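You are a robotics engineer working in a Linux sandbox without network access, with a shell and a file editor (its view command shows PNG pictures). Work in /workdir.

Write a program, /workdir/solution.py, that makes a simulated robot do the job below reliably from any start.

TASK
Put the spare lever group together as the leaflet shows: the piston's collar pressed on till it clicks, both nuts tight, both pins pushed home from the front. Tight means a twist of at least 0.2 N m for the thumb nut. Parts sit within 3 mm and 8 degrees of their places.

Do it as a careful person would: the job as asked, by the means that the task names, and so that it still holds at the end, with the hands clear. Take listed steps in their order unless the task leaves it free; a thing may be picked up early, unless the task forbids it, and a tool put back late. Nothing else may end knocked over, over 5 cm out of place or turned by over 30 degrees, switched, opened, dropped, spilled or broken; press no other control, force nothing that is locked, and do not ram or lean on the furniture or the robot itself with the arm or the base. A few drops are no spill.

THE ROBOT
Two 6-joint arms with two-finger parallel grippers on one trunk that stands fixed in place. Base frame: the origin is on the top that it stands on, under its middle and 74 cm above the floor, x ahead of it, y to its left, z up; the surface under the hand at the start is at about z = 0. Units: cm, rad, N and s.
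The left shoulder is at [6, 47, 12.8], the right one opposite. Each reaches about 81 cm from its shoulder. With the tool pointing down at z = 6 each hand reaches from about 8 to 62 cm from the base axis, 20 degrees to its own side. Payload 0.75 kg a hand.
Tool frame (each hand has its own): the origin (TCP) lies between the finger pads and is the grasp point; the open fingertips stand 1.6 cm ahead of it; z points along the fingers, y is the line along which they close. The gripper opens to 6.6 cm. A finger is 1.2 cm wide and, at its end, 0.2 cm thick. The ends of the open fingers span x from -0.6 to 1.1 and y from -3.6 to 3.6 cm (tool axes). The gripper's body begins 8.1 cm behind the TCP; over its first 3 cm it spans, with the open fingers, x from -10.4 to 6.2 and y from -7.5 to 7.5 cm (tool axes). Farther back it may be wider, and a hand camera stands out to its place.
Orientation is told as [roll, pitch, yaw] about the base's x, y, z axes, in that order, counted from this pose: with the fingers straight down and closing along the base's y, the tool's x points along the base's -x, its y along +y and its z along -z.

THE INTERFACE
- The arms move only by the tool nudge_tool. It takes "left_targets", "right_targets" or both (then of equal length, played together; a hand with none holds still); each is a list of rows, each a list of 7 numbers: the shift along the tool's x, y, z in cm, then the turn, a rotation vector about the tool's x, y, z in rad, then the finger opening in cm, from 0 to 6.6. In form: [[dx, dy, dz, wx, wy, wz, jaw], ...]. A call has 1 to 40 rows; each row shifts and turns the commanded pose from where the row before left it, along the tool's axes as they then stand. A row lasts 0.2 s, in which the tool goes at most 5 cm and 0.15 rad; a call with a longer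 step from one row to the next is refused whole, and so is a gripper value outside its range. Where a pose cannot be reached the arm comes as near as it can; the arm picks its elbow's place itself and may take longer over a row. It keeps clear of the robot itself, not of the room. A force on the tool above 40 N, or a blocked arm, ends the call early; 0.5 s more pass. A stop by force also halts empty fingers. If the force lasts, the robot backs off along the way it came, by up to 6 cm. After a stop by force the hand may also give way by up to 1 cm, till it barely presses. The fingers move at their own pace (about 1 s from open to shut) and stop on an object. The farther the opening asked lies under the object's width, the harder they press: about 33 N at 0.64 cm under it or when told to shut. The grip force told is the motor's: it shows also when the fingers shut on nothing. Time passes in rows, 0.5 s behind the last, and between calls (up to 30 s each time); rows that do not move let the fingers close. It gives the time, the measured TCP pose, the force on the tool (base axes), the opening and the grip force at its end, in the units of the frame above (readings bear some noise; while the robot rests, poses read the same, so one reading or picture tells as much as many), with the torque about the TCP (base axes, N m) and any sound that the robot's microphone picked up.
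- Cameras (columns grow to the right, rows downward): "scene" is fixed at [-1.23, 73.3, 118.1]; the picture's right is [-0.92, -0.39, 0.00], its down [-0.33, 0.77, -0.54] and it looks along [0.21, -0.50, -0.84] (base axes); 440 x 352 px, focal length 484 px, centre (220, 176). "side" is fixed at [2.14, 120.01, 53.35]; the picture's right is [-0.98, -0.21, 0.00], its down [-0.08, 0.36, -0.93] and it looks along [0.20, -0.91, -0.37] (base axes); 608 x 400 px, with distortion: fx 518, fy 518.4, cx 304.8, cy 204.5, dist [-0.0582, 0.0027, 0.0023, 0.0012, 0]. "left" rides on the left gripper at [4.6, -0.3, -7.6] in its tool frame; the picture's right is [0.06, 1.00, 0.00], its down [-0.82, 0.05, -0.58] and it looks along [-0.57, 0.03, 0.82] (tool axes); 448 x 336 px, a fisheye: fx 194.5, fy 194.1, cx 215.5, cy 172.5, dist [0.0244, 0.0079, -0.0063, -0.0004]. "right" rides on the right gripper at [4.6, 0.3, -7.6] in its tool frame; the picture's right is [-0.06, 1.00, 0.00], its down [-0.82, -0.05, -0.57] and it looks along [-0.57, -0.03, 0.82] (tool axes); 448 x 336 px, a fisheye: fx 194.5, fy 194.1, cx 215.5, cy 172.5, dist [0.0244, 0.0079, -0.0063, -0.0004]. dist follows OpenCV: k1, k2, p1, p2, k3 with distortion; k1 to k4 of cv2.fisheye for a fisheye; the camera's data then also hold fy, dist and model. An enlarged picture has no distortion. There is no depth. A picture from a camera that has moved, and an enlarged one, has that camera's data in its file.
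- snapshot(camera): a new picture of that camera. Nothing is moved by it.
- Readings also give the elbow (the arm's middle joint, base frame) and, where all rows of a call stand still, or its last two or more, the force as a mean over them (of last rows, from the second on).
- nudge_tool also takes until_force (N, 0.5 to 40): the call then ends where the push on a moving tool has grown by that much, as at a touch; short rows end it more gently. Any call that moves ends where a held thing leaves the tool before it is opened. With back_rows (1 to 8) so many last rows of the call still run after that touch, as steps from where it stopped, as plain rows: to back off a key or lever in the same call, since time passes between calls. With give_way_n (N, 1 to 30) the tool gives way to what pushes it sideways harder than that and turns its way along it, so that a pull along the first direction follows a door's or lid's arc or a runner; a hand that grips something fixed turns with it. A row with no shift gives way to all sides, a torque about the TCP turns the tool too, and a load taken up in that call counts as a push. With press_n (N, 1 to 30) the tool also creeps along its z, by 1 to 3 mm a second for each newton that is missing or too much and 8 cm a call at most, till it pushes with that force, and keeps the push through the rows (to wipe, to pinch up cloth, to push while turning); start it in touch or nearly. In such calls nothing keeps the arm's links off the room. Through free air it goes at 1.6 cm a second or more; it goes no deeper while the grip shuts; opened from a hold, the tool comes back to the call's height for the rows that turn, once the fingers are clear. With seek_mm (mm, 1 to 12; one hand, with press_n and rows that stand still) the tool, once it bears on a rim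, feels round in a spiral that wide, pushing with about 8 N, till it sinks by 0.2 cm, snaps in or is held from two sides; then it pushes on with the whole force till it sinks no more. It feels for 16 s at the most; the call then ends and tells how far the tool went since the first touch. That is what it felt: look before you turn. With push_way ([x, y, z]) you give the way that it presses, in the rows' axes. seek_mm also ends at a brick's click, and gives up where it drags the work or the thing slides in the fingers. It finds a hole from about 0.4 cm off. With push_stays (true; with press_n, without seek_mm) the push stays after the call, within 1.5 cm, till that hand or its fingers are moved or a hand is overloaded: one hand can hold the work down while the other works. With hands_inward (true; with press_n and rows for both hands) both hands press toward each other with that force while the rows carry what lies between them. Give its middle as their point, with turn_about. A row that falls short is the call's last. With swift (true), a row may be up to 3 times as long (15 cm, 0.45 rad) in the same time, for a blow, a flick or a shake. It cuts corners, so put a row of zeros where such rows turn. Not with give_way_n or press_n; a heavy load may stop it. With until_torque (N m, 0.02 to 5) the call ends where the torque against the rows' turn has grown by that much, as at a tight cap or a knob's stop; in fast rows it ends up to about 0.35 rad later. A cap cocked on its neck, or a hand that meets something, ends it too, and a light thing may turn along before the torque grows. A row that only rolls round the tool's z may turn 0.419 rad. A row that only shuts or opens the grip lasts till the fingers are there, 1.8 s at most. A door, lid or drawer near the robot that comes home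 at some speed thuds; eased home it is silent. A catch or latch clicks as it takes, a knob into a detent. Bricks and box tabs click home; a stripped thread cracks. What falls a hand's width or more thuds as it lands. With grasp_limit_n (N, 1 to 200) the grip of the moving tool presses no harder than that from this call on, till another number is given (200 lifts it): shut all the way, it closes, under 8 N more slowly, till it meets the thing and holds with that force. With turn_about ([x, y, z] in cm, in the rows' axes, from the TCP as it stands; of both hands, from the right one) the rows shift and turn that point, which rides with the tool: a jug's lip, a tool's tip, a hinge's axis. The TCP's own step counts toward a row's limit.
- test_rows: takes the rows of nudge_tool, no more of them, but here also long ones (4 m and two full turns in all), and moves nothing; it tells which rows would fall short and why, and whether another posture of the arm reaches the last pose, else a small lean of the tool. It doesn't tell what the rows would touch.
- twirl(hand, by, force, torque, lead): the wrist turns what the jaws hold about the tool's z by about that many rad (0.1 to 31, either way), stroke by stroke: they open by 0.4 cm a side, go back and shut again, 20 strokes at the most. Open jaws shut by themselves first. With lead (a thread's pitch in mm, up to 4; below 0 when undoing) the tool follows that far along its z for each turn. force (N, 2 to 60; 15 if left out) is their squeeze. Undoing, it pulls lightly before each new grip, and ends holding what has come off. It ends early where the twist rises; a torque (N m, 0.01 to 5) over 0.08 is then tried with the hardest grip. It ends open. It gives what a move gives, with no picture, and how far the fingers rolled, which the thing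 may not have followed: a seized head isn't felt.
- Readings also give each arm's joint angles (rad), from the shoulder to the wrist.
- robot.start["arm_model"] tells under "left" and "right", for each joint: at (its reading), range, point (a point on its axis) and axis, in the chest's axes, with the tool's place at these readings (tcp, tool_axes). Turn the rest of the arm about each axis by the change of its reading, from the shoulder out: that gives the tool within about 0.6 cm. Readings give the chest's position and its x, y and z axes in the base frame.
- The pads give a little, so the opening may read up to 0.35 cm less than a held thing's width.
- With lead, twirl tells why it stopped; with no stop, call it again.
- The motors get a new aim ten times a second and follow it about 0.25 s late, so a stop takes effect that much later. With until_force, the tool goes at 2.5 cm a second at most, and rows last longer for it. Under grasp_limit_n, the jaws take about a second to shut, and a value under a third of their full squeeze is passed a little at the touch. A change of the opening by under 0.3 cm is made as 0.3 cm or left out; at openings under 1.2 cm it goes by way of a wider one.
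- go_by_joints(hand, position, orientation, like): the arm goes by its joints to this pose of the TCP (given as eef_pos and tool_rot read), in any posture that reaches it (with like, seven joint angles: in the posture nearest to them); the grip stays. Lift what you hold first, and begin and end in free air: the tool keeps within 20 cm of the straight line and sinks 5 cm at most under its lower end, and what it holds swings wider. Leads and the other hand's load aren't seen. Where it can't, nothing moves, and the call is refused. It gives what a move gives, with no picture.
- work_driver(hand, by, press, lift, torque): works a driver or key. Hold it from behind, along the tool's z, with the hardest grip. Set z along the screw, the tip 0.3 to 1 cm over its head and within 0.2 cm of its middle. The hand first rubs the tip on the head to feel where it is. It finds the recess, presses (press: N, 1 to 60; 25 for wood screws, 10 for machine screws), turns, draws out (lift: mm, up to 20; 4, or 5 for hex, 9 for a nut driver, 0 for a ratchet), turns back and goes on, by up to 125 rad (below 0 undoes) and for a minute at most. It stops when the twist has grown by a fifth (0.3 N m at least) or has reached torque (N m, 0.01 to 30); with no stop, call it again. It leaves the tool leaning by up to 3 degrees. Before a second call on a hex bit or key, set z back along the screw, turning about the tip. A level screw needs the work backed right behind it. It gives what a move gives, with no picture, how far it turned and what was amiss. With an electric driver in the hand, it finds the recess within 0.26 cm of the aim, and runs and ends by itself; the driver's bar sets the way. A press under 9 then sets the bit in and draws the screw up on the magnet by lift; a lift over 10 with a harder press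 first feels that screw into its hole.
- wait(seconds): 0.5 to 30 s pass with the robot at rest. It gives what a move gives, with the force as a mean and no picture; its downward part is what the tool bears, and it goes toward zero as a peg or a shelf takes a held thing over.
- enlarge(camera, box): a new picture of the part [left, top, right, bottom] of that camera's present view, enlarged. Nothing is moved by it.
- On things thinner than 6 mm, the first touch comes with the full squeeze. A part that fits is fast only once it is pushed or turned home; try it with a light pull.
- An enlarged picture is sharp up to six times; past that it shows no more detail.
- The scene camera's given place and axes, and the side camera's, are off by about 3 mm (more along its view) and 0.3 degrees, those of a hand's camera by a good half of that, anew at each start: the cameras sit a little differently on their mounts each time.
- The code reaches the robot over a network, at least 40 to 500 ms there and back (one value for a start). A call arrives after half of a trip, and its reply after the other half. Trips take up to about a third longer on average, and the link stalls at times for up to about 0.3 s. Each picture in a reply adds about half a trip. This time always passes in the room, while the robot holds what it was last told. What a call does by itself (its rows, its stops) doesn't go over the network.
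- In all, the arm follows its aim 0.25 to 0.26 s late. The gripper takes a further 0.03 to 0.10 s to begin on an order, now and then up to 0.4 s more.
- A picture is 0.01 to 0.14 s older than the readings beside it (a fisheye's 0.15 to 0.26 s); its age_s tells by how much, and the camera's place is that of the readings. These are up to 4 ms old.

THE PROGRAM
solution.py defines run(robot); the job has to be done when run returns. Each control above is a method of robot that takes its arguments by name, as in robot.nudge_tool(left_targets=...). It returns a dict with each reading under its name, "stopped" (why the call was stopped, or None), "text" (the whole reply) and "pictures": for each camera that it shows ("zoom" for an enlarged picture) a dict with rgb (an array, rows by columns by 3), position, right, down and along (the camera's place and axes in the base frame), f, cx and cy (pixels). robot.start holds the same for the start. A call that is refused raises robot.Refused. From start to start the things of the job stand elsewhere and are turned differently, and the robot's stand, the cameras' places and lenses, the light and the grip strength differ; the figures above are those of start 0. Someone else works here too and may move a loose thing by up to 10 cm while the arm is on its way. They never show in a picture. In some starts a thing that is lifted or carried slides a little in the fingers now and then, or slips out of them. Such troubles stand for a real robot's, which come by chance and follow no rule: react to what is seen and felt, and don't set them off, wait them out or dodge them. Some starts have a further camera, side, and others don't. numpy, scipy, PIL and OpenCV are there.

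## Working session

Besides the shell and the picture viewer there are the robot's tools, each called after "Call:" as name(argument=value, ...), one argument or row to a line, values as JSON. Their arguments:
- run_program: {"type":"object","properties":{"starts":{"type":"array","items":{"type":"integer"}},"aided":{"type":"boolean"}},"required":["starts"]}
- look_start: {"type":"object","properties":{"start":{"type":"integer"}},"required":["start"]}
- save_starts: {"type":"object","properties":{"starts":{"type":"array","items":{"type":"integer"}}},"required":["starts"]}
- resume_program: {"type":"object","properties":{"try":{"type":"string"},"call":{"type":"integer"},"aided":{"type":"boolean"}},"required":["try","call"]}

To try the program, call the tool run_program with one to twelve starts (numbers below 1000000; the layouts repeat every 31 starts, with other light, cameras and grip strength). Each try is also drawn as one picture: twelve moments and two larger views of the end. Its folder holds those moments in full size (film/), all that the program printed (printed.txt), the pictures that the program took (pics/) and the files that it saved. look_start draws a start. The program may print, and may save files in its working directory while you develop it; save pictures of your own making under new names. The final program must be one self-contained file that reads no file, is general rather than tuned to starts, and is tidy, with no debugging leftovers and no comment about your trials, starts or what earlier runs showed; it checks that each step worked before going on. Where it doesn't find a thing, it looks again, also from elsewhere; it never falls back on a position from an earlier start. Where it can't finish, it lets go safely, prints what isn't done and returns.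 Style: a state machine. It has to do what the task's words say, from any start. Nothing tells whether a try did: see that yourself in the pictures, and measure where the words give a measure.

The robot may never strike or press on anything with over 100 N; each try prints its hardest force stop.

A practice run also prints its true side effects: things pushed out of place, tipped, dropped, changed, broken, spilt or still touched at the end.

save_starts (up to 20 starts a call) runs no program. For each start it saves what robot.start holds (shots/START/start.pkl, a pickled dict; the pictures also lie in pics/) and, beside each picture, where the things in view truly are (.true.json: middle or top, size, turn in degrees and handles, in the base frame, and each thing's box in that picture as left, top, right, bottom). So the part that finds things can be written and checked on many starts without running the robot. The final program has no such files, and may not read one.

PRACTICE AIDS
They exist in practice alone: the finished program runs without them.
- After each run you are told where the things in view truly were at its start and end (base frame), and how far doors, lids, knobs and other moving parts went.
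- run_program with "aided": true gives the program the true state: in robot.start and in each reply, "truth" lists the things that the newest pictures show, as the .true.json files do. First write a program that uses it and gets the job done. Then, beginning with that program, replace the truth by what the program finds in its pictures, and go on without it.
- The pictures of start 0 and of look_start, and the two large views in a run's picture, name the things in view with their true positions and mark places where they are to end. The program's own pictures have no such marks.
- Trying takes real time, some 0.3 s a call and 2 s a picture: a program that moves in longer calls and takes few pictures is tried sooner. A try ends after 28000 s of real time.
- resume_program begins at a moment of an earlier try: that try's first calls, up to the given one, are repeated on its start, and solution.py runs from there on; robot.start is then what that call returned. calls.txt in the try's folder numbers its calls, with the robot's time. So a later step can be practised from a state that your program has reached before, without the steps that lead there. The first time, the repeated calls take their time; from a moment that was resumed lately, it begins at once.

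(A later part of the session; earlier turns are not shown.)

```bash
cd /workdir && cat src/c_parts.py src/d_vision.py
```

```text
# ---------------------------------------------------------------- solids, for keeping clear

def block(x0, x1, y0, y1, z0, z1, corner=0.0, hole=0.0, at=np.eye(4)):
    """A solid: its pose, and its half sizes, corner radius and the radius of a hole along its z."""
    middle = shift((x0 + x1) / 2, (y0 + y1) / 2, (z0 + z1) / 2)
    return at @ middle, np.array([(x1 - x0) / 2, (y1 - y0) / 2, (z1 - z0) / 2, corner, hole])


def column(r, z0, z1, hole=0.0, at=np.eye(4)):
    return block(-r, r, -r, r, z0, z1, r, hole, at)


def posed(pose, solids):
    return [(pose @ at, size) for at, size in solids]


def skin(corners, spacing):
    """Points on the sides of a solid given by two matching loops of corners, and on its ends."""
    low, high = (np.array(c, float) for c in corners)
    levels = np.linspace(0, 1, int(math.ceil(np.linalg.norm(high - low, axis=1).max() / spacing)) + 1)
    points = []
    for t in levels:
        ring = low + (high - low) * t
        for a, b in zip(ring, np.roll(ring, -1, 0)):
            points.append(np.linspace(a, b, int(math.ceil(norm(b - a) / spacing + 1e-6)), endpoint=False))
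    for ring in (low, high):
        n = int(math.ceil(max(norm(ring[1] - ring[0]), norm(ring[2] - ring[1])) / spacing)) + 1
        points += [np.linspace(a, b, n)[1:-1] for a, b in
                   zip(np.linspace(ring[0], ring[1], n)[1:-1], np.linspace(ring[3], ring[2], n)[1:-1])]
    return np.vstack(points)


def solid_skin(solid, spacing):
    at, (x, y, z, corner, hole) = solid
    points = skin([[(a, b, h) for a, b in outline(-x, x, -y, y)] for h in (-z, z)], spacing)
    core = np.clip(points[:, :2], [corner - x, corner - y], [x - corner, y - corner])
    off = points[:, :2] - core
    points[:, :2] = core + off * np.minimum(1, corner / (np.linalg.norm(off, axis=1, keepdims=True) + 1e-9))
    return carry(at, points[np.hypot(points[:, 0], points[:, 1]) >= hole])


class Room:
    """Solids, the table and other clutter, with the distance from points to the nearest of them."""

    def __init__(self, solids, clutter=None, table=True):
        self.back = np.array([inv(at)[:3] for at, _ in solids]).reshape(-1, 3, 4)
        self.size = np.array([size for _, size in solids]).reshape(-1, 5)
        self.clutter, self.table = clutter, table

    def distance(self, points, within=6.0):
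        nearest = np.minimum(points[:, 2], within) if self.table else np.full(len(points), within)
        if self.clutter:
            nearest = np.minimum(nearest, self.clutter.distance(points))
        middle = (points.min(0) + points.max(0)) / 2
        span = norm(points.max(0) - middle) + within
        near = np.linalg.norm(np.maximum(np.abs(self.back @ np.r_[middle, 1]) - self.size[:, :3], 0), axis=1) < span
        if near.any():
            local = np.abs(self.back[near, :, :3] @ points.T + self.back[near, :, 3:])
            x, y, z, corner, hole = self.size[near].T[:, :, None]
            across = outside(local[:, 0] - x + corner, local[:, 1] - y + corner) - corner
            across = np.where(hole > 0, np.maximum(across, hole - np.hypot(local[:, 0], local[:, 1])), across)
            nearest = np.minimum(nearest, outside(across, local[:, 2] - z).min(0))
        return nearest


def outside(a, b):
    """The signed distance to the quadrant in which a and b are both below zero."""
    return np.hypot(np.maximum(a, 0), np.maximum(b, 0)) + np.minimum(np.maximum(a, b), 0)


# ---------------------------------------------------------------- the parts, each in its own frame

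class Kind:
    """A kind of part: the shapes that show, the solids to keep clear of, and its symmetry about z (0: round)."""

    def __init__(self, name, body, solids, symmetry):
        self.name, self.body, self.solids, self.symmetry = name, body, solids, symmetry
        self.points = np.vstack([solid_skin(s, 0.9) for s in solids])
        self.low, self.high = self.points.min(0), self.points.max(0)
        self.middle = (self.low + self.high) / 2
        self.radius = float(np.linalg.norm(self.points - self.middle, axis=1).max())


ALONG_X, ALONG_Y = frame(rot_y(math.pi / 2)), frame(rot_x(-math.pi / 2))
POST_X, STUD_Y, STUD_TOP, PIVOT_Z, ROD_TOP, LINER_TOP = -4.8, 4.6, 11.52, 14.8, 15.8, 9.4


def tongue(x, hole_z):
    """The flat end with a cross hole that the post and the piston rod have."""
    flats = outline(x - 0.68, x + 0.68, -0.4, 0.4)
    return [prism(flats, hole_z - 0.8, hole_z + 0.68, holes=[((x, 0, hole_z), (0, 1, 0), 0.435)], tag="tongue"),
            prism(flats, hole_z + 0.68, hole_z + 1, top=outline(x - 0.5, x + 0.5, -0.22, 0.22), draw="ts", tag="tongue"),
            bore(0.343, 0.08, -0.4, 0.4, shift(x, 0, hole_z) @ ALONG_Y, tag="tongue")]


def ring(inner, outer, c):
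    return [Lathe([(inner, c), (inner, 0.8 - c), (inner + c, 0.8), (outer - c, 0.8), (outer, 0.8 - c), (outer, c),
                   (outer - c, 0), (inner + c, 0), (inner, c)], walls=(4,), mute=(6, 7, 8))]


def cheek(y0, y1):
    pivots = (0.0, POST_X)
    return [prism(outline(-6.0, 2.6, -0.8, 0.8, 0.27, 2), y0, y1, ALONG_Y,
                  holes=[((x, 0, 0), (0, 0, 1), 0.435) for x in pivots]),
            *(bore(0.344, 0.08, y0, y1, shift(x) @ ALONG_Y) for x in pivots)]


HEAD = Kind(
    "group head",
    [box(-6.56, 14.58, -5.35, 5.35, 0, 1.2),
     box(4.8, 10.86, -4.31, -2.9, 1.1, 1.22, draw="t", tag="label"),
     Lathe([(3.9, 1.2), (3.9, 2.24), (3.4, 2.74), (3.4, 8.12)], mute=(0, 2, 3), walls=()),
     prism(outline(-3.5, 3.5, -5.8, 5.8, 1.58), 8.12, 9.12, holes=[((0, 0, 0), (0, 0, 1), 2.865)]),
     Lathe([(2.855, 9.12), (2.745, 9.01), (2.745, 3.0)], mute=(2,), walls=()),
     *(Lathe([(0.38, 9.12), (0.38, STUD_TOP - 0.08), (0.3, STUD_TOP), (0, STUD_TOP)], shift(0, y))
       for y in (STUD_Y, -STUD_Y)),
     Lathe([(0.795, 1.2), (0.795, 14.0), (0, 14.0)], shift(POST_X), mute=(0,)),
     *tongue(POST_X, PIVOT_Z),
     box(11.55, 13.51, -1.27, 1.27, 1.2, 13.58)],
    [block(-6.56, 14.58, -5.35, 5.35, 0, 1.2), column(3.9, 1.2, 8.12, 2.745),
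     block(-3.5, 3.5, -5.8, 5.8, 8.12, 9.12, 1.58, 2.745),
     column(0.38, 9.12, STUD_TOP, at=shift(0, STUD_Y)), column(0.38, 9.12, STUD_TOP, at=shift(0, -STUD_Y)),
     column(0.8, 1.2, 14.0, at=shift(POST_X)), block(POST_X - 0.68, POST_X + 0.68, -0.4, 0.4, 14.0, ROD_TOP),
     block(11.55, 13.51, -1.27, 1.27, 1.2, 13.58)], 1)
BOARD_BLOCKS = [(-11.5, 11.5, -13, 13, 0, 0.8), (1, 10, 0, 2.03, 0.8, 4.82), (-9.52, -2.56, 7.34, 10.71, 0.8, 3.03),
                (6, 8.48, 7.34, 10.71, 0.8, 2.75), (-10, -3.05, -0.37, 0.37, 0.8, 1.8), (-10, -3.05, -5.37, -4.63, 0.8, 1.8)]
BOARD = Kind("parts board", [box(*b) for b in BOARD_BLOCKS], [block(*b) for b in BOARD_BLOCKS], 1)
LINER = Kind(
    "liner",
    [Lathe([(2.42, 0), (2.42, 6.27), (2.55, 6.4), (3.0, 6.4), (3.0, 6.1), (2.715, 6.1), (2.715, 0.15), (2.565, 0),
            (2.42, 0)], walls=(3, 5), mute=(7, 8))],
    [column(2.715, 0, 6.1, 2.42), column(3.0, 6.1, 6.4, 2.42)], 0)
PISTON = Kind(
    "piston",
    [Lathe([(0, 0), (2.35, 0), (2.35, 0.78), (1.39, 0.78), (1.39, 2.98), (1.19, 3.18), (0.795, 3.18)], tag="foot"),
     Lathe([(0.795, 3.18), (0.795, 10.93), (0.725, 11.0), (0, 11.0)], mute=(0,), tag="rod"),
     *tongue(0, 11.8)],
    [column(2.35, 0, 0.8), column(1.39, 0.8, 3.2), column(0.8, 3.2, 11.0), block(-0.68, 0.68, -0.4, 0.4, 11.0, 12.8)], 2)
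SEAL = Kind("seal", ring(1.45, 2.4, 0.08), [column(2.4, 0, 0.8, 1.45)], 0)
SPACER = Kind("spacer ring", ring(1.43, 2.3, 0.087), [column(2.3, 0, 0.8, 1.43)], 0)
COLLAR = Kind(
    "collar",
    [Lathe([(0.828, 0), (0.828, 1.6), (1.25, 1.6), (1.35, 1.5), (1.35, 0.4), (2.2, 0.4), (2.2, 0), (0.828, 0)],
           walls=(3, 5), mute=(7,))],
    [column(2.2, 0, 0.4, 0.83), column(1.35, 0.4, 1.6, 0.83)], 0)
COVER_HOLES = [(0, 0.845), (STUD_Y, 0.454), (-STUD_Y, 0.454)]
COVER = Kind(
    "cover",
    [prism(outline(-2.9, 2.9, -5.8, 5.8, 1.39), 0, 1, holes=[((0, y, 0), (0, 0, 1), r + 0.125) for y, r in COVER_HOLES]),
     *(bore(r, 0.115, 0, 1, shift(0, y)) for y, r in COVER_HOLES)],
    [block(-2.9, 2.9, -5.8, 5.8, 0, 1, 1.39, 0.845)], 2)
NUT = Kind("thumb nut", [Lathe([(0, 0), (1.29, 0), (1.29, 1.6), (0, 1.6)])], [column(1.3, 0, 1.6)], 0)
LEVER = Kind(
    "lever",
    [*cheek(0.44, 0.84), *cheek(-0.84, -0.44), box(-4.08, -3.52, -0.44, 0.44, -0.8, 0.8),
     box(0.73, 2.6, -0.44, 0.44, -0.8, 0.8), Lathe([(0.48, 2.6), (0.48, 8.02)], ALONG_X),
     Lathe([(0, 8.02), (0.77, 8.02), (1.08, 9.19), (1.08, 16.02), (0.68, 16.84), (0, 16.84)], ALONG_X, mute=(2, 3))],
    [block(-6.0, 2.6, -0.84, 0.84, -0.8, 0.8), column(0.48, 2.6, 8.02, at=ALONG_X),
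     column(1.1, 8.02, 16.84, at=ALONG_X)], 1)
PIN = Kind(
    "pin",
    [Lathe([(0, -1.6), (0.61, -1.6), (0.69, -1.52), (0.69, 0), (0.3, 0)], mute=(2,), tag="head"),
     Lathe([(0.3, 0), (0.3, 2.2), (0.12, 2.5), (0, 2.5)], mute=(0, 1), tag="shaft")],
    [column(0.69, -1.6, 0), column(0.3, 0, 2.5)], 0)

# Where the board keeps its parts.
ON_BOARD = [(COVER, shift(-6.54, -2.49, 1.8)), (LEVER, shift(-5.35, 9.03, 3.9)),
            (PIN, shift(2.97, -0.05, 3.37) @ ALONG_Y), (PIN, shift(8.0, -0.05, 3.37) @ ALONG_Y)]
BOARD_TOP = 0.8


# ---------------------------------------------------------------- the hand, in the tool's frame

JAW_MAX = 6.6
PINCH = np.array([0.385, 0.0, 1.575])  # between the ends of the fingertips
FINGER_LOOPS = [[(x, y, z) for x, y in outline(*span)] for z, span in (
    (1.575, (-0.117, 0.888, -0.008, 0.15)), (-3.5, (-1.95, 1.82, 0.51, 2.62)), (-5.0, (-2.6, 2.4, 0.65, 2.8)),
    (-7.8, (-2.0, 2.0, 0.75, 2.8)))]
PALM = [block(-2.4, 2.4, -7.5, 7.5, -10.1, -7.7), block(2.4, 6.2, -1.4, 1.4, -9.8, -7.0),
        block(-11.0, -2.4, -2.3, 2.3, -14.5, -8.1), block(-3.2, 3.2, -3.5, 3.5, -22.0, -10.1)]
FINGER_SKIN = np.vstack([skin(FINGER_LOOPS[i:i + 2], spacing) for i, spacing in enumerate((0.5, 0.9, 1.2))])
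PALM_SKIN = np.vstack([solid_skin(s, 1.6) for s in PALM])


def finger_points(width):
    side = FINGER_SKIN + (0, width / 2, 0)
    return np.vstack([side, side * (1, -1, 1)])


def finger_body(width):
    """The fingers as the hand's camera sees them."""
    body = []
    for sign in (1, -1):
        tip, root = ([(x, sign * (y + width / 2), z) for x, y, z in ring] for ring in FINGER_LOOPS[:2])
        half = [np.add(a, b) / 2 for a, b in zip(tip, root)]
        body.append(Hull(tip + root, [(tip[2], tip[3]), (tip[0], half[0]), (tip[2], half[2])]))
    return body


# ---------------------------------------------------------------- pictures, and fitting shapes to their edges

class Picture:
    """A camera's picture with its lens; `pose` is the camera's place as the robot tells it."""

    BINS = 8

    def __init__(self, data):
        self.rgb = np.asarray(data["rgb"])
        self.height, self.width = self.rgb.shape[:2]
        self.f = np.array([data["f"], data.get("fy", data["f"])], float)
        self.centre = np.array([data["cx"], data["cy"]], float)
        self.lens, self.dist = data.get("model"), np.array(data.get("dist", ()), float)
        u, _, vt = np.linalg.svd(np.array([data["right"], data["down"], data["along"]], float).T)
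        self.pose = frame(u @ vt, data["position"])
        self._gradient, self._maps = None, {}

    def project(self, points):
        """Pixels (whole numbers at their middles) of points given in the camera's axes."""
        points = np.asarray(points, float)
        xy, z = points[..., :2], points[..., 2:]
        if self.lens == "fisheye":
            r = np.linalg.norm(xy, axis=-1, keepdims=True) + 1e-9
            a = np.minimum(np.arctan2(r, z), 1.6)
            xy = xy / r * a * (1 + sum(k * a ** (2 * i + 2) for i, k in enumerate(self.dist)))
        else:
            xy = xy / np.maximum(z, 0.05)
            if len(self.dist):
                k1, k2, p1, p2, k3 = self.dist
                x, y = xy[..., :1], xy[..., 1:]
                s = np.minimum(x * x + y * y, 2.0)
                xy = xy * (1 + k1 * s + k2 * s * s + k3 * s ** 3) + np.concatenate(
                    [2 * p1 * x * y + p2 * (s + 2 * x * x), p1 * (s + 2 * y * y) + 2 * p2 * x * y], -1)
        return xy * self.f + self.centre - 0.5

    def shows(self, uv, margin=3):
        inside = ((uv[..., 0] > margin) & (uv[..., 0] < self.width - 1 - margin)
                  & (uv[..., 1] > margin) & (uv[..., 1] < self.height - 1 - margin))
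        if self.lens == "fisheye":
            inside &= np.linalg.norm((uv - self.centre) / self.f, axis=-1) < 1.08
        return inside

    @property
    def gradient(self):
        """Colour gradients along the columns and rows, with the darks stretched."""
        if self._gradient is None:
            image = cv2.GaussianBlur(np.sqrt(self.rgb.astype(np.float32) + 8) * 22, (0, 0), 0.7)
            self._gradient = [cv2.Sobel(image, cv2.CV_32F, i, 1 - i, ksize=3, scale=1 / 8) for i in (1, 0)]
        return self._gradient

    def edge_maps(self, blur):
        """For each direction, how near each pixel is to an edge that runs across it, from 0 to 1."""
        if blur not in self._maps:
            gx, gy = self.gradient
            xx, yy, xy = (gx * gx).sum(2), (gy * gy).sum(2), (gx * gy).sum(2)
            angle = 0.5 * np.arctan2(2 * xy, xx - yy)
            power = np.sqrt(xx + yy)
            power = power ** 2 / (power ** 2 + 5.0 ** 2) * (power >= 0.8 * cv2.dilate(power, np.ones((3, 3))))
            disc = cv2.getStructuringElement(cv2.MORPH_ELLIPSE, (2 * int(blur) + 1,) * 2)
            maps = []
            for b in range(self.BINS):
                off = wrap(angle - b * math.pi / self.BINS, math.pi)
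                near = cv2.dilate((power * np.exp(-(off / 0.33) ** 2)).astype(np.float32), disc)
                maps.append(cv2.GaussianBlur(near, (0, 0), 0.6 * blur))
            self._maps[blur] = np.array(maps)
        return self._maps[blur]

    def edges_across(self, uv, normal, reach):
        """The strength, from 0 to 1, and the exact offset of the edges on each normal within reach."""
        offsets = np.arange(-reach - 1, reach + 2, dtype=np.float32)
        along = np.c_[-normal[:, 1], normal[:, 0]]
        spots = uv[:, None] + normal[:, None] * offsets[None, :, None]
        gx, gy = (sum(cv2.remap(g, (spots + along[:, None] * s).astype(np.float32), None, cv2.INTER_LINEAR)
                      for s in (-1.5, 0, 1.5)) / 3 for g in self.gradient)
        nx, ny = normal[:, 0, None, None], normal[:, 1, None, None]
        across = np.linalg.norm(gx * nx + gy * ny, axis=2)
        aside = np.linalg.norm(gy * nx - gx * ny, axis=2)[:, 1:-1]
        before, here, after = across[:, :-2], across[:, 1:-1], across[:, 2:]
        peak = (here > before) & (here >= after)
        fine = 0.5 * (before - after) / np.minimum(before - 2 * here + after, -1e-6)
        strength = peak * here ** 2 / (here ** 2 + 4.0 ** 2) * np.exp(-(np.arctan2(aside, here) / 0.45) ** 2)
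        strength *= (here / (here + 25.0)) ** 0.3 * 1.25
        return np.minimum(strength, 1), offsets[1:-1] + np.clip(fine, -0.5, 0.5)


class Fit:
    """A body's pose in a camera's axes, what the edges tell about it, and how well they match."""

    def __init__(self, pose, info, score, count, by_shape):
        self.pose, self.info, self.score, self.count, self.by_shape = pose, info, score, count, by_shape


def edge_samples(picture, body, pose, blockers, spacing, most=900):
    """Evenly spread points on the body's edges that the picture should show."""
    eye = inv(pose)[:3, 3]
    pixel = max(norm(pose[:3, 3]), 6.0) / picture.f[0]
    points, tangents, owner = visible_edges(body, eye, max(0.05, spacing * pixel),
                                            [(inv(pose) @ M, b) for M, b in blockers])
    uv, _, length = project_edges(picture, pose, points, tangents)
    keep = np.flatnonzero(picture.shows(uv) & (carry(pose, points)[:, 2] > 1) & (length * pixel > 0.2))
    if len(keep) > most:
        keep = keep[np.linspace(0, len(keep) - 1, most).astype(int)]
    return points[keep], tangents[keep], owner[keep]


def project_edges(picture, pose, points, tangents):
    uv = picture.project(carry(pose, points))
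    run = (picture.project(carry(pose, points + 0.01 * tangents)) - uv) / 0.01
    return uv, unit(np.c_[-run[:, 1], run[:, 0]]), np.linalg.norm(run, axis=1)


def edge_slopes(picture, pose, points, normal):
    """How far each point moves along its normal, in pixels, for a step of the pose."""
    where = carry(pose, points)
    uv = picture.project(where)
    slope = np.stack([((picture.project(where + 1e-3 * e) - uv) * normal).sum(1) / 1e-3 for e in EYE], 1)
    return np.c_[slope, np.cross(where - pose[:3, 3], slope)]


def match_edges(picture, uv, normal, sigma):
    """For each point: the offset to its edge, the weight of that, and how sure the match is."""
    strength, offset = picture.edges_across(uv, normal, int(math.ceil(3 * sigma)))
    near = strength * np.exp(-0.5 * (offset / sigma) ** 2)
    total = near.sum(1)
    return (near * offset).sum(1) / (total + 1e-9), total / (total + 0.15), near.max(1)


def refine(picture, body, pose, guess, spread, blockers=(), sigmas=(4, 2.5, 1.5, 1.0)):
    """Pull the pose onto the picture's edges; `guess` with its covariance `spread` holds what they leave open."""
    prior = np.linalg.inv(spread)
    for sigma in sigmas:
        points, tangents, owner = edge_samples(picture, body, pose, blockers, 4)
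        if len(points) < 8:
            return None
        for _ in range(4):
            uv, normal, _ = project_edges(picture, pose, points, tangents)
            offset, weight, sure = match_edges(picture, uv, normal, sigma)
            slopes = edge_slopes(picture, pose, points, normal)
            weight = weight / (1.2 ** 2 + sigma ** 2)
            info = slopes.T @ (slopes * weight[:, None])
            step = np.linalg.solve(info + prior, slopes.T @ (weight * offset) * 1.3 + prior @ gap(pose, guess))
            pose = nudged(pose, step)
            if np.abs(slopes @ step).max() < 0.1 * sigma:
                break
    by_shape = {}
    for tag in {shape.tag for shape in body}:
        mine = np.array([shape.tag == tag for shape in body])[owner]
        by_shape[tag] = (float(sure[mine].mean()) if mine.any() else 0.0, int(mine.sum()))
    return Fit(pose, info, float(sure.mean()), len(points), by_shape)


def slide(picture, body, pose, spread, blockers, tries):
    """Slide the body's outline over the picture as far as `spread` allows; gives the best places with their scores."""
    points, tangents, _ = edge_samples(picture, body, pose, blockers, 7, 260)
    if len(points) < 8:
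        return []
    uv, normal, _ = project_edges(picture, pose, points, tangents)
    moves = np.stack([edge_slopes(picture, pose, points, np.tile(e, (len(points), 1))).mean(0) for e in np.eye(2)])
    wander = moves @ spread @ moves.T + np.eye(2)
    reach = np.minimum(3 * np.sqrt(np.diag(wander)), 130)
    pitch = max(1, int(round(reach.max() / 28)))
    du, dv = (np.arange(-(r // pitch), r // pitch + 1).astype(int) * pitch for r in reach)
    maps = picture.edge_maps(max(2, pitch))
    bins = np.round(np.arctan2(normal[:, 1], normal[:, 0]) / math.pi * picture.BINS).astype(int) % picture.BINS
    u, v = np.round(uv[:, :1]).astype(int) + du, np.round(uv[:, 1:]).astype(int) + dv
    inside = ((v >= 0) & (v < picture.height))[:, :, None] & ((u >= 0) & (u < picture.width))[:, None, :]
    values = maps[bins[:, None, None], v.clip(0, picture.height - 1)[:, :, None], u.clip(0, picture.width - 1)[:, None, :]]
    offsets = np.stack(np.meshgrid(du, dv), -1)
    score = np.where(inside, values, 0.25).mean(0) - 0.004 * (offsets @ np.linalg.inv(wander) * offsets).sum(-1)
    score = score.astype(np.float32)
    peaks = np.argwhere(score >= cv2.dilate(score, np.ones((5, 5))))
    peaks = sorted(peaks, key=lambda p: -score[p[0], p[1]])[:tries]
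    gain = spread @ moves.T @ np.linalg.inv(wander)
    return [(float(score[i, j]), nudged(pose, gain @ offsets[i, j])) for i, j in peaks]


def locate(picture, body, guess, spread, blockers=(), starts=None, tries=3):
    """The best fit of a body near a guess, in the camera's axes; None if the picture does not show it."""
    if starts is None:
        starts = [guess] + [nudged(guess, sign * s) for s in unsure_steps(picture, body, guess, spread)
                            for sign in (1, -1)]
    found = sorted((c for pose in starts for c in slide(picture, body, pose, spread, blockers, 2)), key=lambda c: -c[0])
    fits = [refine(picture, body, pose, guess, spread, blockers) for _, pose in found[:tries]]
    fits = [f for f in fits if f]
    prior = np.linalg.inv(spread)
    return max(fits, key=lambda f: f.score - 0.002 * gap(f.pose, guess) @ prior @ gap(f.pose, guess), default=None)


def unsure_steps(picture, body, pose, spread):
    """Likely steps of the pose that change the outline by more than a slide."""
    points, tangents, _ = edge_samples(picture, body, pose, (), 10, 150)
    if len(points) < 8:
        return []
    slopes = [edge_slopes(picture, pose, points, np.tile(e, (len(points), 1))) for e in np.eye(2)]
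    bend = np.vstack([s - s.mean(0) for s in slopes]) / math.sqrt(len(points))
    root = np.linalg.cholesky(spread)
    _, size, ways = np.linalg.svd(bend @ root, full_matrices=False)
    return [root @ way * k for s, way in zip(size[:3], ways) for k in ((0.8, 1.7) if s > 5 else (1.2,)) if s > 2]
```

```bash
cd /workdir && cat src/e_belief.py src/f_arms.py src/g_plan.py
```

```text
# ---------------------------------------------------------------- what is believed about poses

def spread(across, up, tilt, turn):
    """A pose's covariance from the standard deviations of its shifts and turns."""
    return np.diag([across, across, up, tilt, tilt, turn]) ** 2


def lever_to(point, origin):
    """Takes a shift and a turn about `origin` to the shift of `point` and that turn."""
    A = np.eye(6)
    A[:3, 3:] = -skew(point - origin)
    return A


def in_axes(R):
    return np.kron(np.eye(2), R)


class Belief:
    """One Kalman filter over the arms' joint offsets, the cameras' mounts and the poses of the things."""

    def __init__(self):
        self.members, self.cov = [], np.zeros((0, 0))

    def enrol(self, member):
        self.members.append(member)
        self.cov = np.pad(self.cov, (0, 6))
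        return slice(len(self.cov) - 6, len(self.cov))

    def restart(self, member, cov):
        self.cov[member.slot] = self.cov[:, member.slot] = 0
        self.loosen(member, cov)

    def loosen(self, member, cov):
        self.cov[member.slot, member.slot] += cov

    def expect(self, camera, thing, size):
        """The thing's pose in the camera's axes, the covariance of that, and its slopes by the filter's state."""
        C, M = camera.world(), thing.world()
        slopes = in_axes(C[:3, :3].T) @ (thing.slopes(M[:3, 3]) - camera.slopes(M[:3, 3]))
        guess = inv(C) @ M
        wobble = lever_to(guess[:3, 3], np.zeros(3))
        noise = wobble @ spread(0.015, 0.015, 0.001, 0.001) @ wobble.T + np.diag([0.02] * 3 + [0.025 / size] * 3) ** 2
        return guess, slopes @ self.cov @ slopes.T + noise, slopes

    def learn(self, expected, fit):
        """Take in a fit that was made with the expected pose and its covariance as the prior."""
        guess, cov, slopes = expected
        gain = self.cov @ slopes.T
        step = gain @ np.linalg.solve(cov, gap(guess, fit.pose))
        self.cov -= gain @ np.linalg.solve(np.eye(6) + fit.info @ cov, fit.info) @ gain.T
        self.cov = (self.cov + self.cov.T) / 2
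        for member in self.members:
            member.correct(step[member.slot])


class Node:
    """Something with an uncertain pose in its holder's frame, or in the base frame if it has no holder."""

    def __init__(self, belief, pose, cov, holder=None):
        self.belief, self.slot = belief, belief.enrol(self)
        self.put(pose, cov, holder)

    def put(self, pose, cov, holder=None):
        self.pose, self.holder = pose, holder
        self.belief.restart(self, cov)

    def world(self):
        return self.holder.world() @ self.pose if self.holder else self.pose

    def slopes(self, point):
        """How a point that rides on this node shifts and turns for a step of the filter's state."""
        slopes = self.holder.slopes(point) if self.holder else np.zeros((6, len(self.belief.cov)))
        axes = self.holder.world()[:3, :3] if self.holder else EYE
        slopes[:, self.slot] += lever_to(point, self.world()[:3, 3]) @ in_axes(axes)
        return slopes

    def correct(self, step):
        self.pose = nudged(self.pose, step)


class Thing(Node):
    def __init__(self, belief, kind, pose, cov, holder=None):
        super().__init__(belief, pose, cov, holder)
        self.kind, self.lost = kind, False

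    def points(self):
        return carry(self.world(), self.kind.points)

    def middle(self):
        return carry(self.world(), self.kind.middle)

    def solids(self):
        return posed(self.world(), self.kind.solids)


class Camera(Node):
    """A camera, fixed or on a hand; `lens` is its picture from the start."""

    def __init__(self, belief, name, data, arm=None):
        self.name, self.lens = name, Picture(data)
        self.told = inv(arm.world()) @ self.lens.pose if arm else self.lens.pose
        super().__init__(belief, self.told, spread(0.17, 0.17, 0.003, 0.003) if arm else spread(0.4, 0.5, 0.006, 0.006), arm)


# ---------------------------------------------------------------- the arms

UPPER_ARM, ELBOW_SET, FOREARM, HAND = 30.585, 0.1961, 30.0, 19.97
JOINT_LOW = np.array([-2.9, -1.6, ELBOW_SET + 0.3, -2.9, 0.3, -2.93])
JOINT_HIGH = np.array([2.9, 1.15, 2.98, 2.9, 2.13, 2.93])


def arm_frames(shoulder, q):
    """The tool's pose for these joint angles, with a point on each joint's axis and that axis."""
    waist = rot_z(q[0])
    forearm = waist @ rot_y(q[1] + q[2])
    elbow = shoulder + waist @ rot_y(q[1] + ELBOW_SET)[:, 2] * UPPER_ARM
    wrist = elbow + forearm[:, 2] * FOREARM
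    rolled = forearm @ rot_z(q[3])
    R = rolled @ rot_y(q[4]) @ rot_z(q[5])
    return (frame(R, wrist + R[:, 2] * HAND), [shoulder, shoulder, elbow, wrist, wrist, wrist],
            [UP, waist[:, 1], waist[:, 1], forearm[:, 2], rolled[:, 1], R[:, 2]])


def arm_angles(shoulder, pose):
    """The joint angles for a pose, with the elbow up and the wrist bent forward; out of reach, the arm is straight."""
    x, y, z = pose[:3, 3] - pose[:3, 2] * HAND - shoulder
    c = (x * x + y * y + z * z - UPPER_ARM ** 2 - FOREARM ** 2) / (2 * UPPER_ARM * FOREARM)
    bend = math.acos(min(1.0, max(-1.0, c)))
    waist = math.atan2(y, x)
    rise = math.atan2(math.hypot(x, y), z) - math.atan2(FOREARM * math.sin(bend), UPPER_ARM + FOREARM * math.cos(bend))
    N = (rot_z(waist) @ rot_y(rise + bend)).T @ pose[:3, :3]
    return np.array([waist, rise - ELBOW_SET, bend + ELBOW_SET, math.atan2(N[1, 2], N[0, 2]),
                     math.acos(min(1.0, max(-1.0, N[2, 2]))), math.atan2(N[2, 1], -N[2, 0])])


class Arm:
    """An arm whose joints stand off their readings by `offsets`, and trail their `aim` by the friction `band`."""

    USUAL_BAND = np.radians([0.15, 0.8, 0.45, 0.15, 0.3, 0.15])
    SCATTER = np.radians([0.06, 0.09, 0.11, 0.07, 0.13, 0.1])

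    def __init__(self, name, start, belief):
        self.name, self.belief = name, belief
        self.shoulder = np.round(start["chest position"], 1) + start["arm_model"][name]["point"][1]
        self.offsets, self.slot = np.zeros(6), belief.enrol(self)
        belief.restart(self, np.diag([0.02, 0.015, 0.02, 0.045, 0.035, 0.035]) ** 2)
        self.jaw, self.held, self.grip_width = JAW_MAX, None, 0.0
        self.read(start)
        self.band = self.USUAL_BAND.copy()
        self.forget_aim()
        self.camera = Camera(belief, name, start["pictures"][name], self)
        self.fingers = Node(belief, np.eye(4), spread(0.03, 0.03, 0.004, 0.004), self)

    def read(self, reply):
        roll, pitch, yaw = reply[self.name + "_tool_rot"]
        self.read_pose(frame(rot_z(yaw) @ rot_y(pitch) @ rot_x(roll) @ DOWNWARD, reply[self.name + "_eef_pos"]))
        self.width = reply[self.name + "_width"]
        self.force = np.array(reply.get(self.name + "_mean force", reply[self.name + "_wrist_force"]))
        self.moment = np.array(reply[self.name + "_moment"])

    def read_pose(self, pose):
        self.reading = arm_angles(self.shoulder, pose)

    @property
    def q(self):
        return self.reading + self.offsets

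    def pose_at(self, q):
        return arm_frames(self.shoulder, q)[0]

    def world(self):
        return self.pose_at(self.q)

    def slopes(self, point):
        slopes = np.zeros((6, len(self.belief.cov)))
        _, points, axes = arm_frames(self.shoulder, self.q)
        slopes[:, self.slot] = np.vstack([np.cross(axes, point - np.array(points)).T, np.transpose(axes)])
        return slopes

    def correct(self, step):
        self.offsets = self.offsets + step

    def reach(self, pose, slack=0.0):
        """The joint angles for a true pose, or None if they would come near a limit."""
        q = arm_angles(self.shoulder, pose)
        reading = q - self.offsets
        fine = (reading > JOINT_LOW - slack).all() and (reading < JOINT_HIGH + slack).all()
        return q if fine and q[2] > ELBOW_SET + 0.01 else None

    def outline_at(self, q, width):
        """Points on the fingers, on the rest of the hand and along the arm's middle line, in the base frame."""
        pose, points, _ = arm_frames(self.shoulder, q)
        links = np.vstack([np.linspace(points[1], points[2], 7)[4:], np.linspace(points[2], points[3], 9)])
        return carry(pose, finger_points(width)), carry(pose, PALM_SKIN), links

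    def solids(self):
        pose, points, _ = arm_frames(self.shoulder, self.q)
        solids = posed(pose, PALM + [block(-2.9, 2.5, -6.1, 6.1, -7.7, 1.6)])
        for a, b in ((points[1], points[2]), (points[2], points[3])):
            solids.append(column(5.0, -4.0, norm(b - a) + 3.0, at=frame(turn_onto(UP, unit(b - a)), a)))
        return solids

    def forget_aim(self):
        self.aim, self.surplus, self.went = self.reading.copy(), np.zeros(6), np.zeros(6)

    def lead(self):
        return np.clip(self.aim - self.reading, -self.band, self.band)

    def rows_through(self, postures, speed):
        """Rows along straight lines in joint space, with each joint's aim led by its friction."""
        lead, here = self.lead(), self.reading
        self.surplus += self.aim - here - lead
        aims = [self.pose_at(here + lead)]
        for q in postures:
            change = q - self.offsets - here
            lead = np.clip(lead + self.band * change / np.radians(0.03), -self.band, self.band)
            for count in itertools.count(max(1, int(np.abs(change).max() / 0.14))):
                t = np.arange(1, count + 1) / count
                t = t if count < 4 or len(postures) > 4 else t - 0.1 * np.sin(2 * math.pi * t)
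                leg = [self.pose_at(here + change * s + lead) for s in t]
                steps = [gap(a, b) for a, b in zip(aims[-1:] + leg, leg)]
                if all(norm(s[:3]) < max(speed, 3.5 * (i == 0)) and norm(s[3:]) < 0.14 for i, s in enumerate(steps)) \
                        or count > 400:
                    break
            aims, here = aims + leg, here + change
        self.aim = here + lead
        steps = [inv(a) @ b for a, b in zip(aims, aims[1:])]
        return [[*map(float, s[:3, 3]), *map(float, rotvec(s[:3, :3]))] for s in steps]

    def book(self, moved, learn):
        """A joint that has just moved trails its aim by the whole band; one that turned round shows how wide that is."""
        way = np.sign(moved)
        going = np.abs(moved) > 2 * self.SCATTER
        if learn:
            beyond = (self.surplus + self.aim - self.reading) * way - self.band
            self.band = np.clip(self.band + 0.2 * beyond * (going & (way == -self.went)),
                                0.3 * self.USUAL_BAND, 2.2 * self.USUAL_BAND)
        self.aim = np.where(going, self.reading + way * self.band, self.aim)
        self.surplus, self.went = np.where(going, 0, self.surplus), np.where(going, way, self.went)

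    def step_toward(self, goal, point, way, along):
        """The posture that brings `point` surest onto its goal, sparing the joints that would have to turn round.

        `along` is the error along `way` that is as bad as half a millimetre across it.
        """
        here = self.world()
        spot = carry(here, point)
        weights = np.zeros((6, 6))
        weights[:3, :3] = (EYE - np.outer(way, way)) / 0.05 + np.outer(way, way) / along
        weights[3:, 3:] = EYE / 0.009
        slopes = weights @ self.slopes(spot)[:, self.slot]
        wanted = weights @ np.r_[carry(goal, point) - spot, gap(here, goal)[3:]]
        options = []
        for used in itertools.product((False, True), repeat=6):
            used, change = np.array(used), np.zeros(6)
            change[used] = np.linalg.lstsq(slopes[:, used], wanted, rcond=None)[0]
            scatter = np.where(used, self.SCATTER + 0.12 * np.abs(np.sign(change) * self.band - self.lead()),
                               0.5 * self.SCATTER)
            options.append((norm(slopes @ change - wanted) ** 2 + norm(slopes * scatter) ** 2, change))
        return self.q + min(options, key=lambda o: o[0])[1]


# ---------------------------------------------------------------- grips

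class Grip:
    """The tool's pose in a part's frame, the part's width there, and how much this grip is to be avoided."""

    def __init__(self, pose, width, cost):
        self.pose, self.width, self.cost = pose, width, cost


def pinch(point, width, lean, azimuth=0.0, depth=0.0, cost=0.0, at=np.eye(4)):
    """A grip from above, leaning about the line along which the fingers close; their ends go `depth` past `point`."""
    R = rot_z(azimuth) @ DOWNWARD @ rot_y(math.radians(lean))
    return Grip(at @ frame(R, point + R @ (depth * UP - PINCH)), width, cost)


def grips_for(kind):
    def upright(z, width, leans=(0, 8, -8, 16, -16, 24, -24, 32, -32, -40), x=0.0, y=0.0, cost=0.0, depth=0.0, **more):
        return [pinch((x, y, z + (0 if depth else 0.45 * abs(math.sin(math.radians(lean))))), width, lean, depth=depth,
                      cost=cost + (lean / 30) ** 2, **more) for lean in leans]

    if kind is LINER:
        return upright(6.25, 6.0, depth=1.1)
    if kind is PISTON:
        return upright(11.2, 0.8) + [g for a in range(12) for g in upright(9.6, 1.6, azimuth=a * math.pi / 12, cost=0.6)]
    if kind in (SEAL, SPACER):
        return upright(0.25, 2 * kind.high[0])
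    if kind is COLLAR:
        return upright(0.7, 2.7)
    if kind is NUT:
        return upright(0.7, 2.6)
    if kind is COVER:
        return [g for y in np.arange(-3.5, 3.6, 0.5) for g in upright(
            0.25, 5.8, range(-45, 36, 5), y=y, azimuth=math.pi / 2, cost=(y / 2) ** 2)]
    if kind is LEVER:
        return [g for a in (0, math.pi) for g in upright(-0.3, 1.68, x=1.7, azimuth=a)]
    return [pinch((0, 0, 0.95), 1.38, sign * lean, depth=0.35, cost=((lean - 50) / 40) ** 2, at=frame(rot_x(math.pi)))
            for lean in (75, 65, 55, 45, 30, 15) for sign in (1, -1)]


def turns_of(kind, count=24):
    """The turns about its z that leave a part as it is."""
    return [flat(0, 0, 0, a) for a in np.linspace(0, 2 * math.pi, kind.symmetry or count, endpoint=False)]


# ---------------------------------------------------------------- postures and ways

FINGER_ROOM = np.tile(np.minimum(0.25 * (PINCH[2] - FINGER_SKIN[:, 2]), 1.2) + 0.1, 2)
LINK_RADIUS, FREE_AIR, TRAVEL_HEIGHT = 4.5, 1.8, 15.0
NO_LOAD = np.zeros((0, 3))


def posture_cost(q):
    """Low for postures far from the joints' limits, with the forearm little rolled."""
    near = np.minimum(q - JOINT_LOW, JOINT_HIGH - q) / (0.3, 0.2, 0.35, 0.3, 0.3, 0.4)
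    return float((np.maximum(1 - near, 0) ** 2).sum() + 0.03 * q[5] ** 2 + 0.2 * q[3] ** 2)


def link_clearance(arm, links, room):
    away = np.linalg.norm(links[:, :2] - arm.shoulder[:2], axis=1) > 18
    return room.distance(links[away], 10.0).min() - LINK_RADIUS if away.any() else 5.0


def elbow_room(arm, q, width, room, own=None):
    """The least share of the room that each part of the hand would like; `own` is the thing between the fingers."""
    fingers, palm, links = arm.outline_at(q, width)
    shares = [(room.distance(fingers, 2.0) / FINGER_ROOM).min(), room.distance(palm, 3.0).min() / 2.5,
              link_clearance(arm, links, room) / 2.5]
    return min(shares + ([own.distance(palm, 1.5).min() / 1.0] if own else []))


def clearance(arm, q, width, room, load):
    fingers, palm, links = arm.outline_at(q, width)
    points = np.vstack([fingers[::3], palm, carry(arm.pose_at(q), load)])
    return min(room.distance(points).min(), link_clearance(arm, links, room) + 1.0)


def leaned_into_reach(arm, tool, pivot):
    """The posture for a pose, with the hand leaning toward the shoulder about `pivot` if it has to."""
    axis = unit(np.cross(pivot - arm.shoulder, UP))
    for lean in np.radians(np.arange(0, 36, 1.5)):
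        q = arm.reach(shift(*pivot) @ frame(rot(axis * lean)) @ shift(*-pivot) @ tool)
        if q is not None:
            return q
    return None


def way_out(arm, tool, back, width, room, load=NO_LOAD, rise=0.0):
    """Postures from a pose out into free air: straight by `back`, then up by `rise` at least. None if there is no way."""
    way = [arm.reach(shift(*back * t) @ tool, 0.06) for t in np.linspace(0, 1, int(norm(back) / 1.5) + 2)]
    if any(q is None for q in way):
        return None
    tool = shift(*back) @ tool
    hanging = carry(tool, np.vstack([load, PINCH]))
    pivot = np.r_[carry(tool, PINCH)[:2], hanging[:, 2].min()]
    for height in np.arange(1.5, 26, 1.5):
        q = leaned_into_reach(arm, shift(z=height) @ tool, pivot + UP * height)
        if q is None or elbow_room(arm, q, width, room) < 0.15:
            return None
        way.append(q)
        if height >= rise and clearance(arm, q, width, room, load) >= FREE_AIR:
            return way
    return None


class Stand:
    """How an arm stands to hold a part at some pose: the part's turn, the way out from there, and the cost."""

    def __init__(self, turn, way, cost):
        self.turn, self.way, self.cost = turn, way, cost


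def best_stand(arm, pose, kind, grip, back, width, room, loaded, limit=9.0, turns=None):
    """The best way to hold a part of this kind at `pose` with this grip, or None."""
    options = []
    for turn in turns or turns_of(kind):
        q = arm.reach(pose @ turn @ grip.pose)
        if q is not None and arm.reach(shift(*back) @ pose @ turn @ grip.pose) is not None:
            options.append((posture_cost(q), q, turn))
    own = Room(posed(pose, kind.solids), table=False)
    load = carry(inv(grip.pose), kind.points) if loaded else NO_LOAD
    rated = []
    for cost, q, turn in sorted(options, key=lambda o: o[0]):
        if cost < min([limit] + [r[0] + 0.3 for r in rated]):
            share = elbow_room(arm, q, width, room, own)
            if share > 0.25:
                rated.append((cost + 4 * max(0.0, 1 - share) ** 2, turn))
    for cost, turn in sorted(rated, key=lambda r: r[0])[:4]:
        way = cost < limit and way_out(arm, pose @ turn @ grip.pose, back, width, room, load)
        if way:
            return Stand(turn, way, cost)
    return None


def lowest(arm, q, load):
    return carry(arm.pose_at(q), np.vstack([load, PINCH]))[:, 2].min()


def raised(arm, q, load, height):
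    """The posture with the arm swung up about the shoulder till all that hangs is above `height`."""
    q = q.copy()
    while lowest(arm, q, load) < height and q[1] > JOINT_LOW[1] + 0.3:
        q[1] -= 0.03
        q[4] = min(q[4] + 0.03, max(q[4], JOINT_HIGH[4] - 0.05))
        if q[1] + q[2] > 2.2:
            q[2] -= 0.03
            q[4] = min(q[4] + 0.03, JOINT_HIGH[4] - 0.05)
    return q


def free_way(arm, postures, width, room, load):
    """Whether straight lines in joint space through these postures keep clear, by more away from the ends."""
    ends = [arm.pose_at(q)[:3, 3] for q in (postures[0], postures[-1])]
    spare = [min(FREE_AIR, clearance(arm, q, width, room, load)) - 0.4 for q in (postures[0], postures[-1])]
    for a, b in zip(postures, postures[1:]):
        count = int(np.abs((b - a) * (55, 55, 40, 20, 20, 12)).max() / 2.0) + 1
        for t in np.arange(1, count + 1) / count:
            q = a + (b - a) * t
            here = arm.pose_at(q)[:3, 3]
            wanted = min([3.0] + [s + 0.2 * norm(here - end) for s, end in zip(spare, ends)])
            if clearance(arm, q, width, room, load) < wanted:
                return False
    return True


def route(arm, goal, width, room, load):
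    """Postures that take the arm from where it is to `goal`, over the top of what stands on the table."""
    start = arm.q
    near = norm(arm.pose_at(start)[:3, 3] - arm.pose_at(goal)[:3, 3]) < 7
    options = [[]] if near else []
    options += [[raised(arm, q, load, TRAVEL_HEIGHT + more) for q in (start, goal)] for more in (0, 4, 8, 13)]
    for pull in (0.3, 0.6):
        for more in (4, 10):
            high = [raised(arm, q, load, TRAVEL_HEIGHT + more) for q in (start, goal)]
            drawn = [raised(arm, q + (0, -pull, pull, 0, 0, 0), load, TRAVEL_HEIGHT + more) for q in high]
            options.append([high[0], *np.clip(drawn, JOINT_LOW, JOINT_HIGH), high[1]])
    for stops in options:
        if free_way(arm, [start, *stops, goal], width, room, load):
            postures = [start, *stops, goal]
            return [b for a, b in zip(postures, postures[1:]) if np.abs(b - a).max() > 1e-6]
    return None
```

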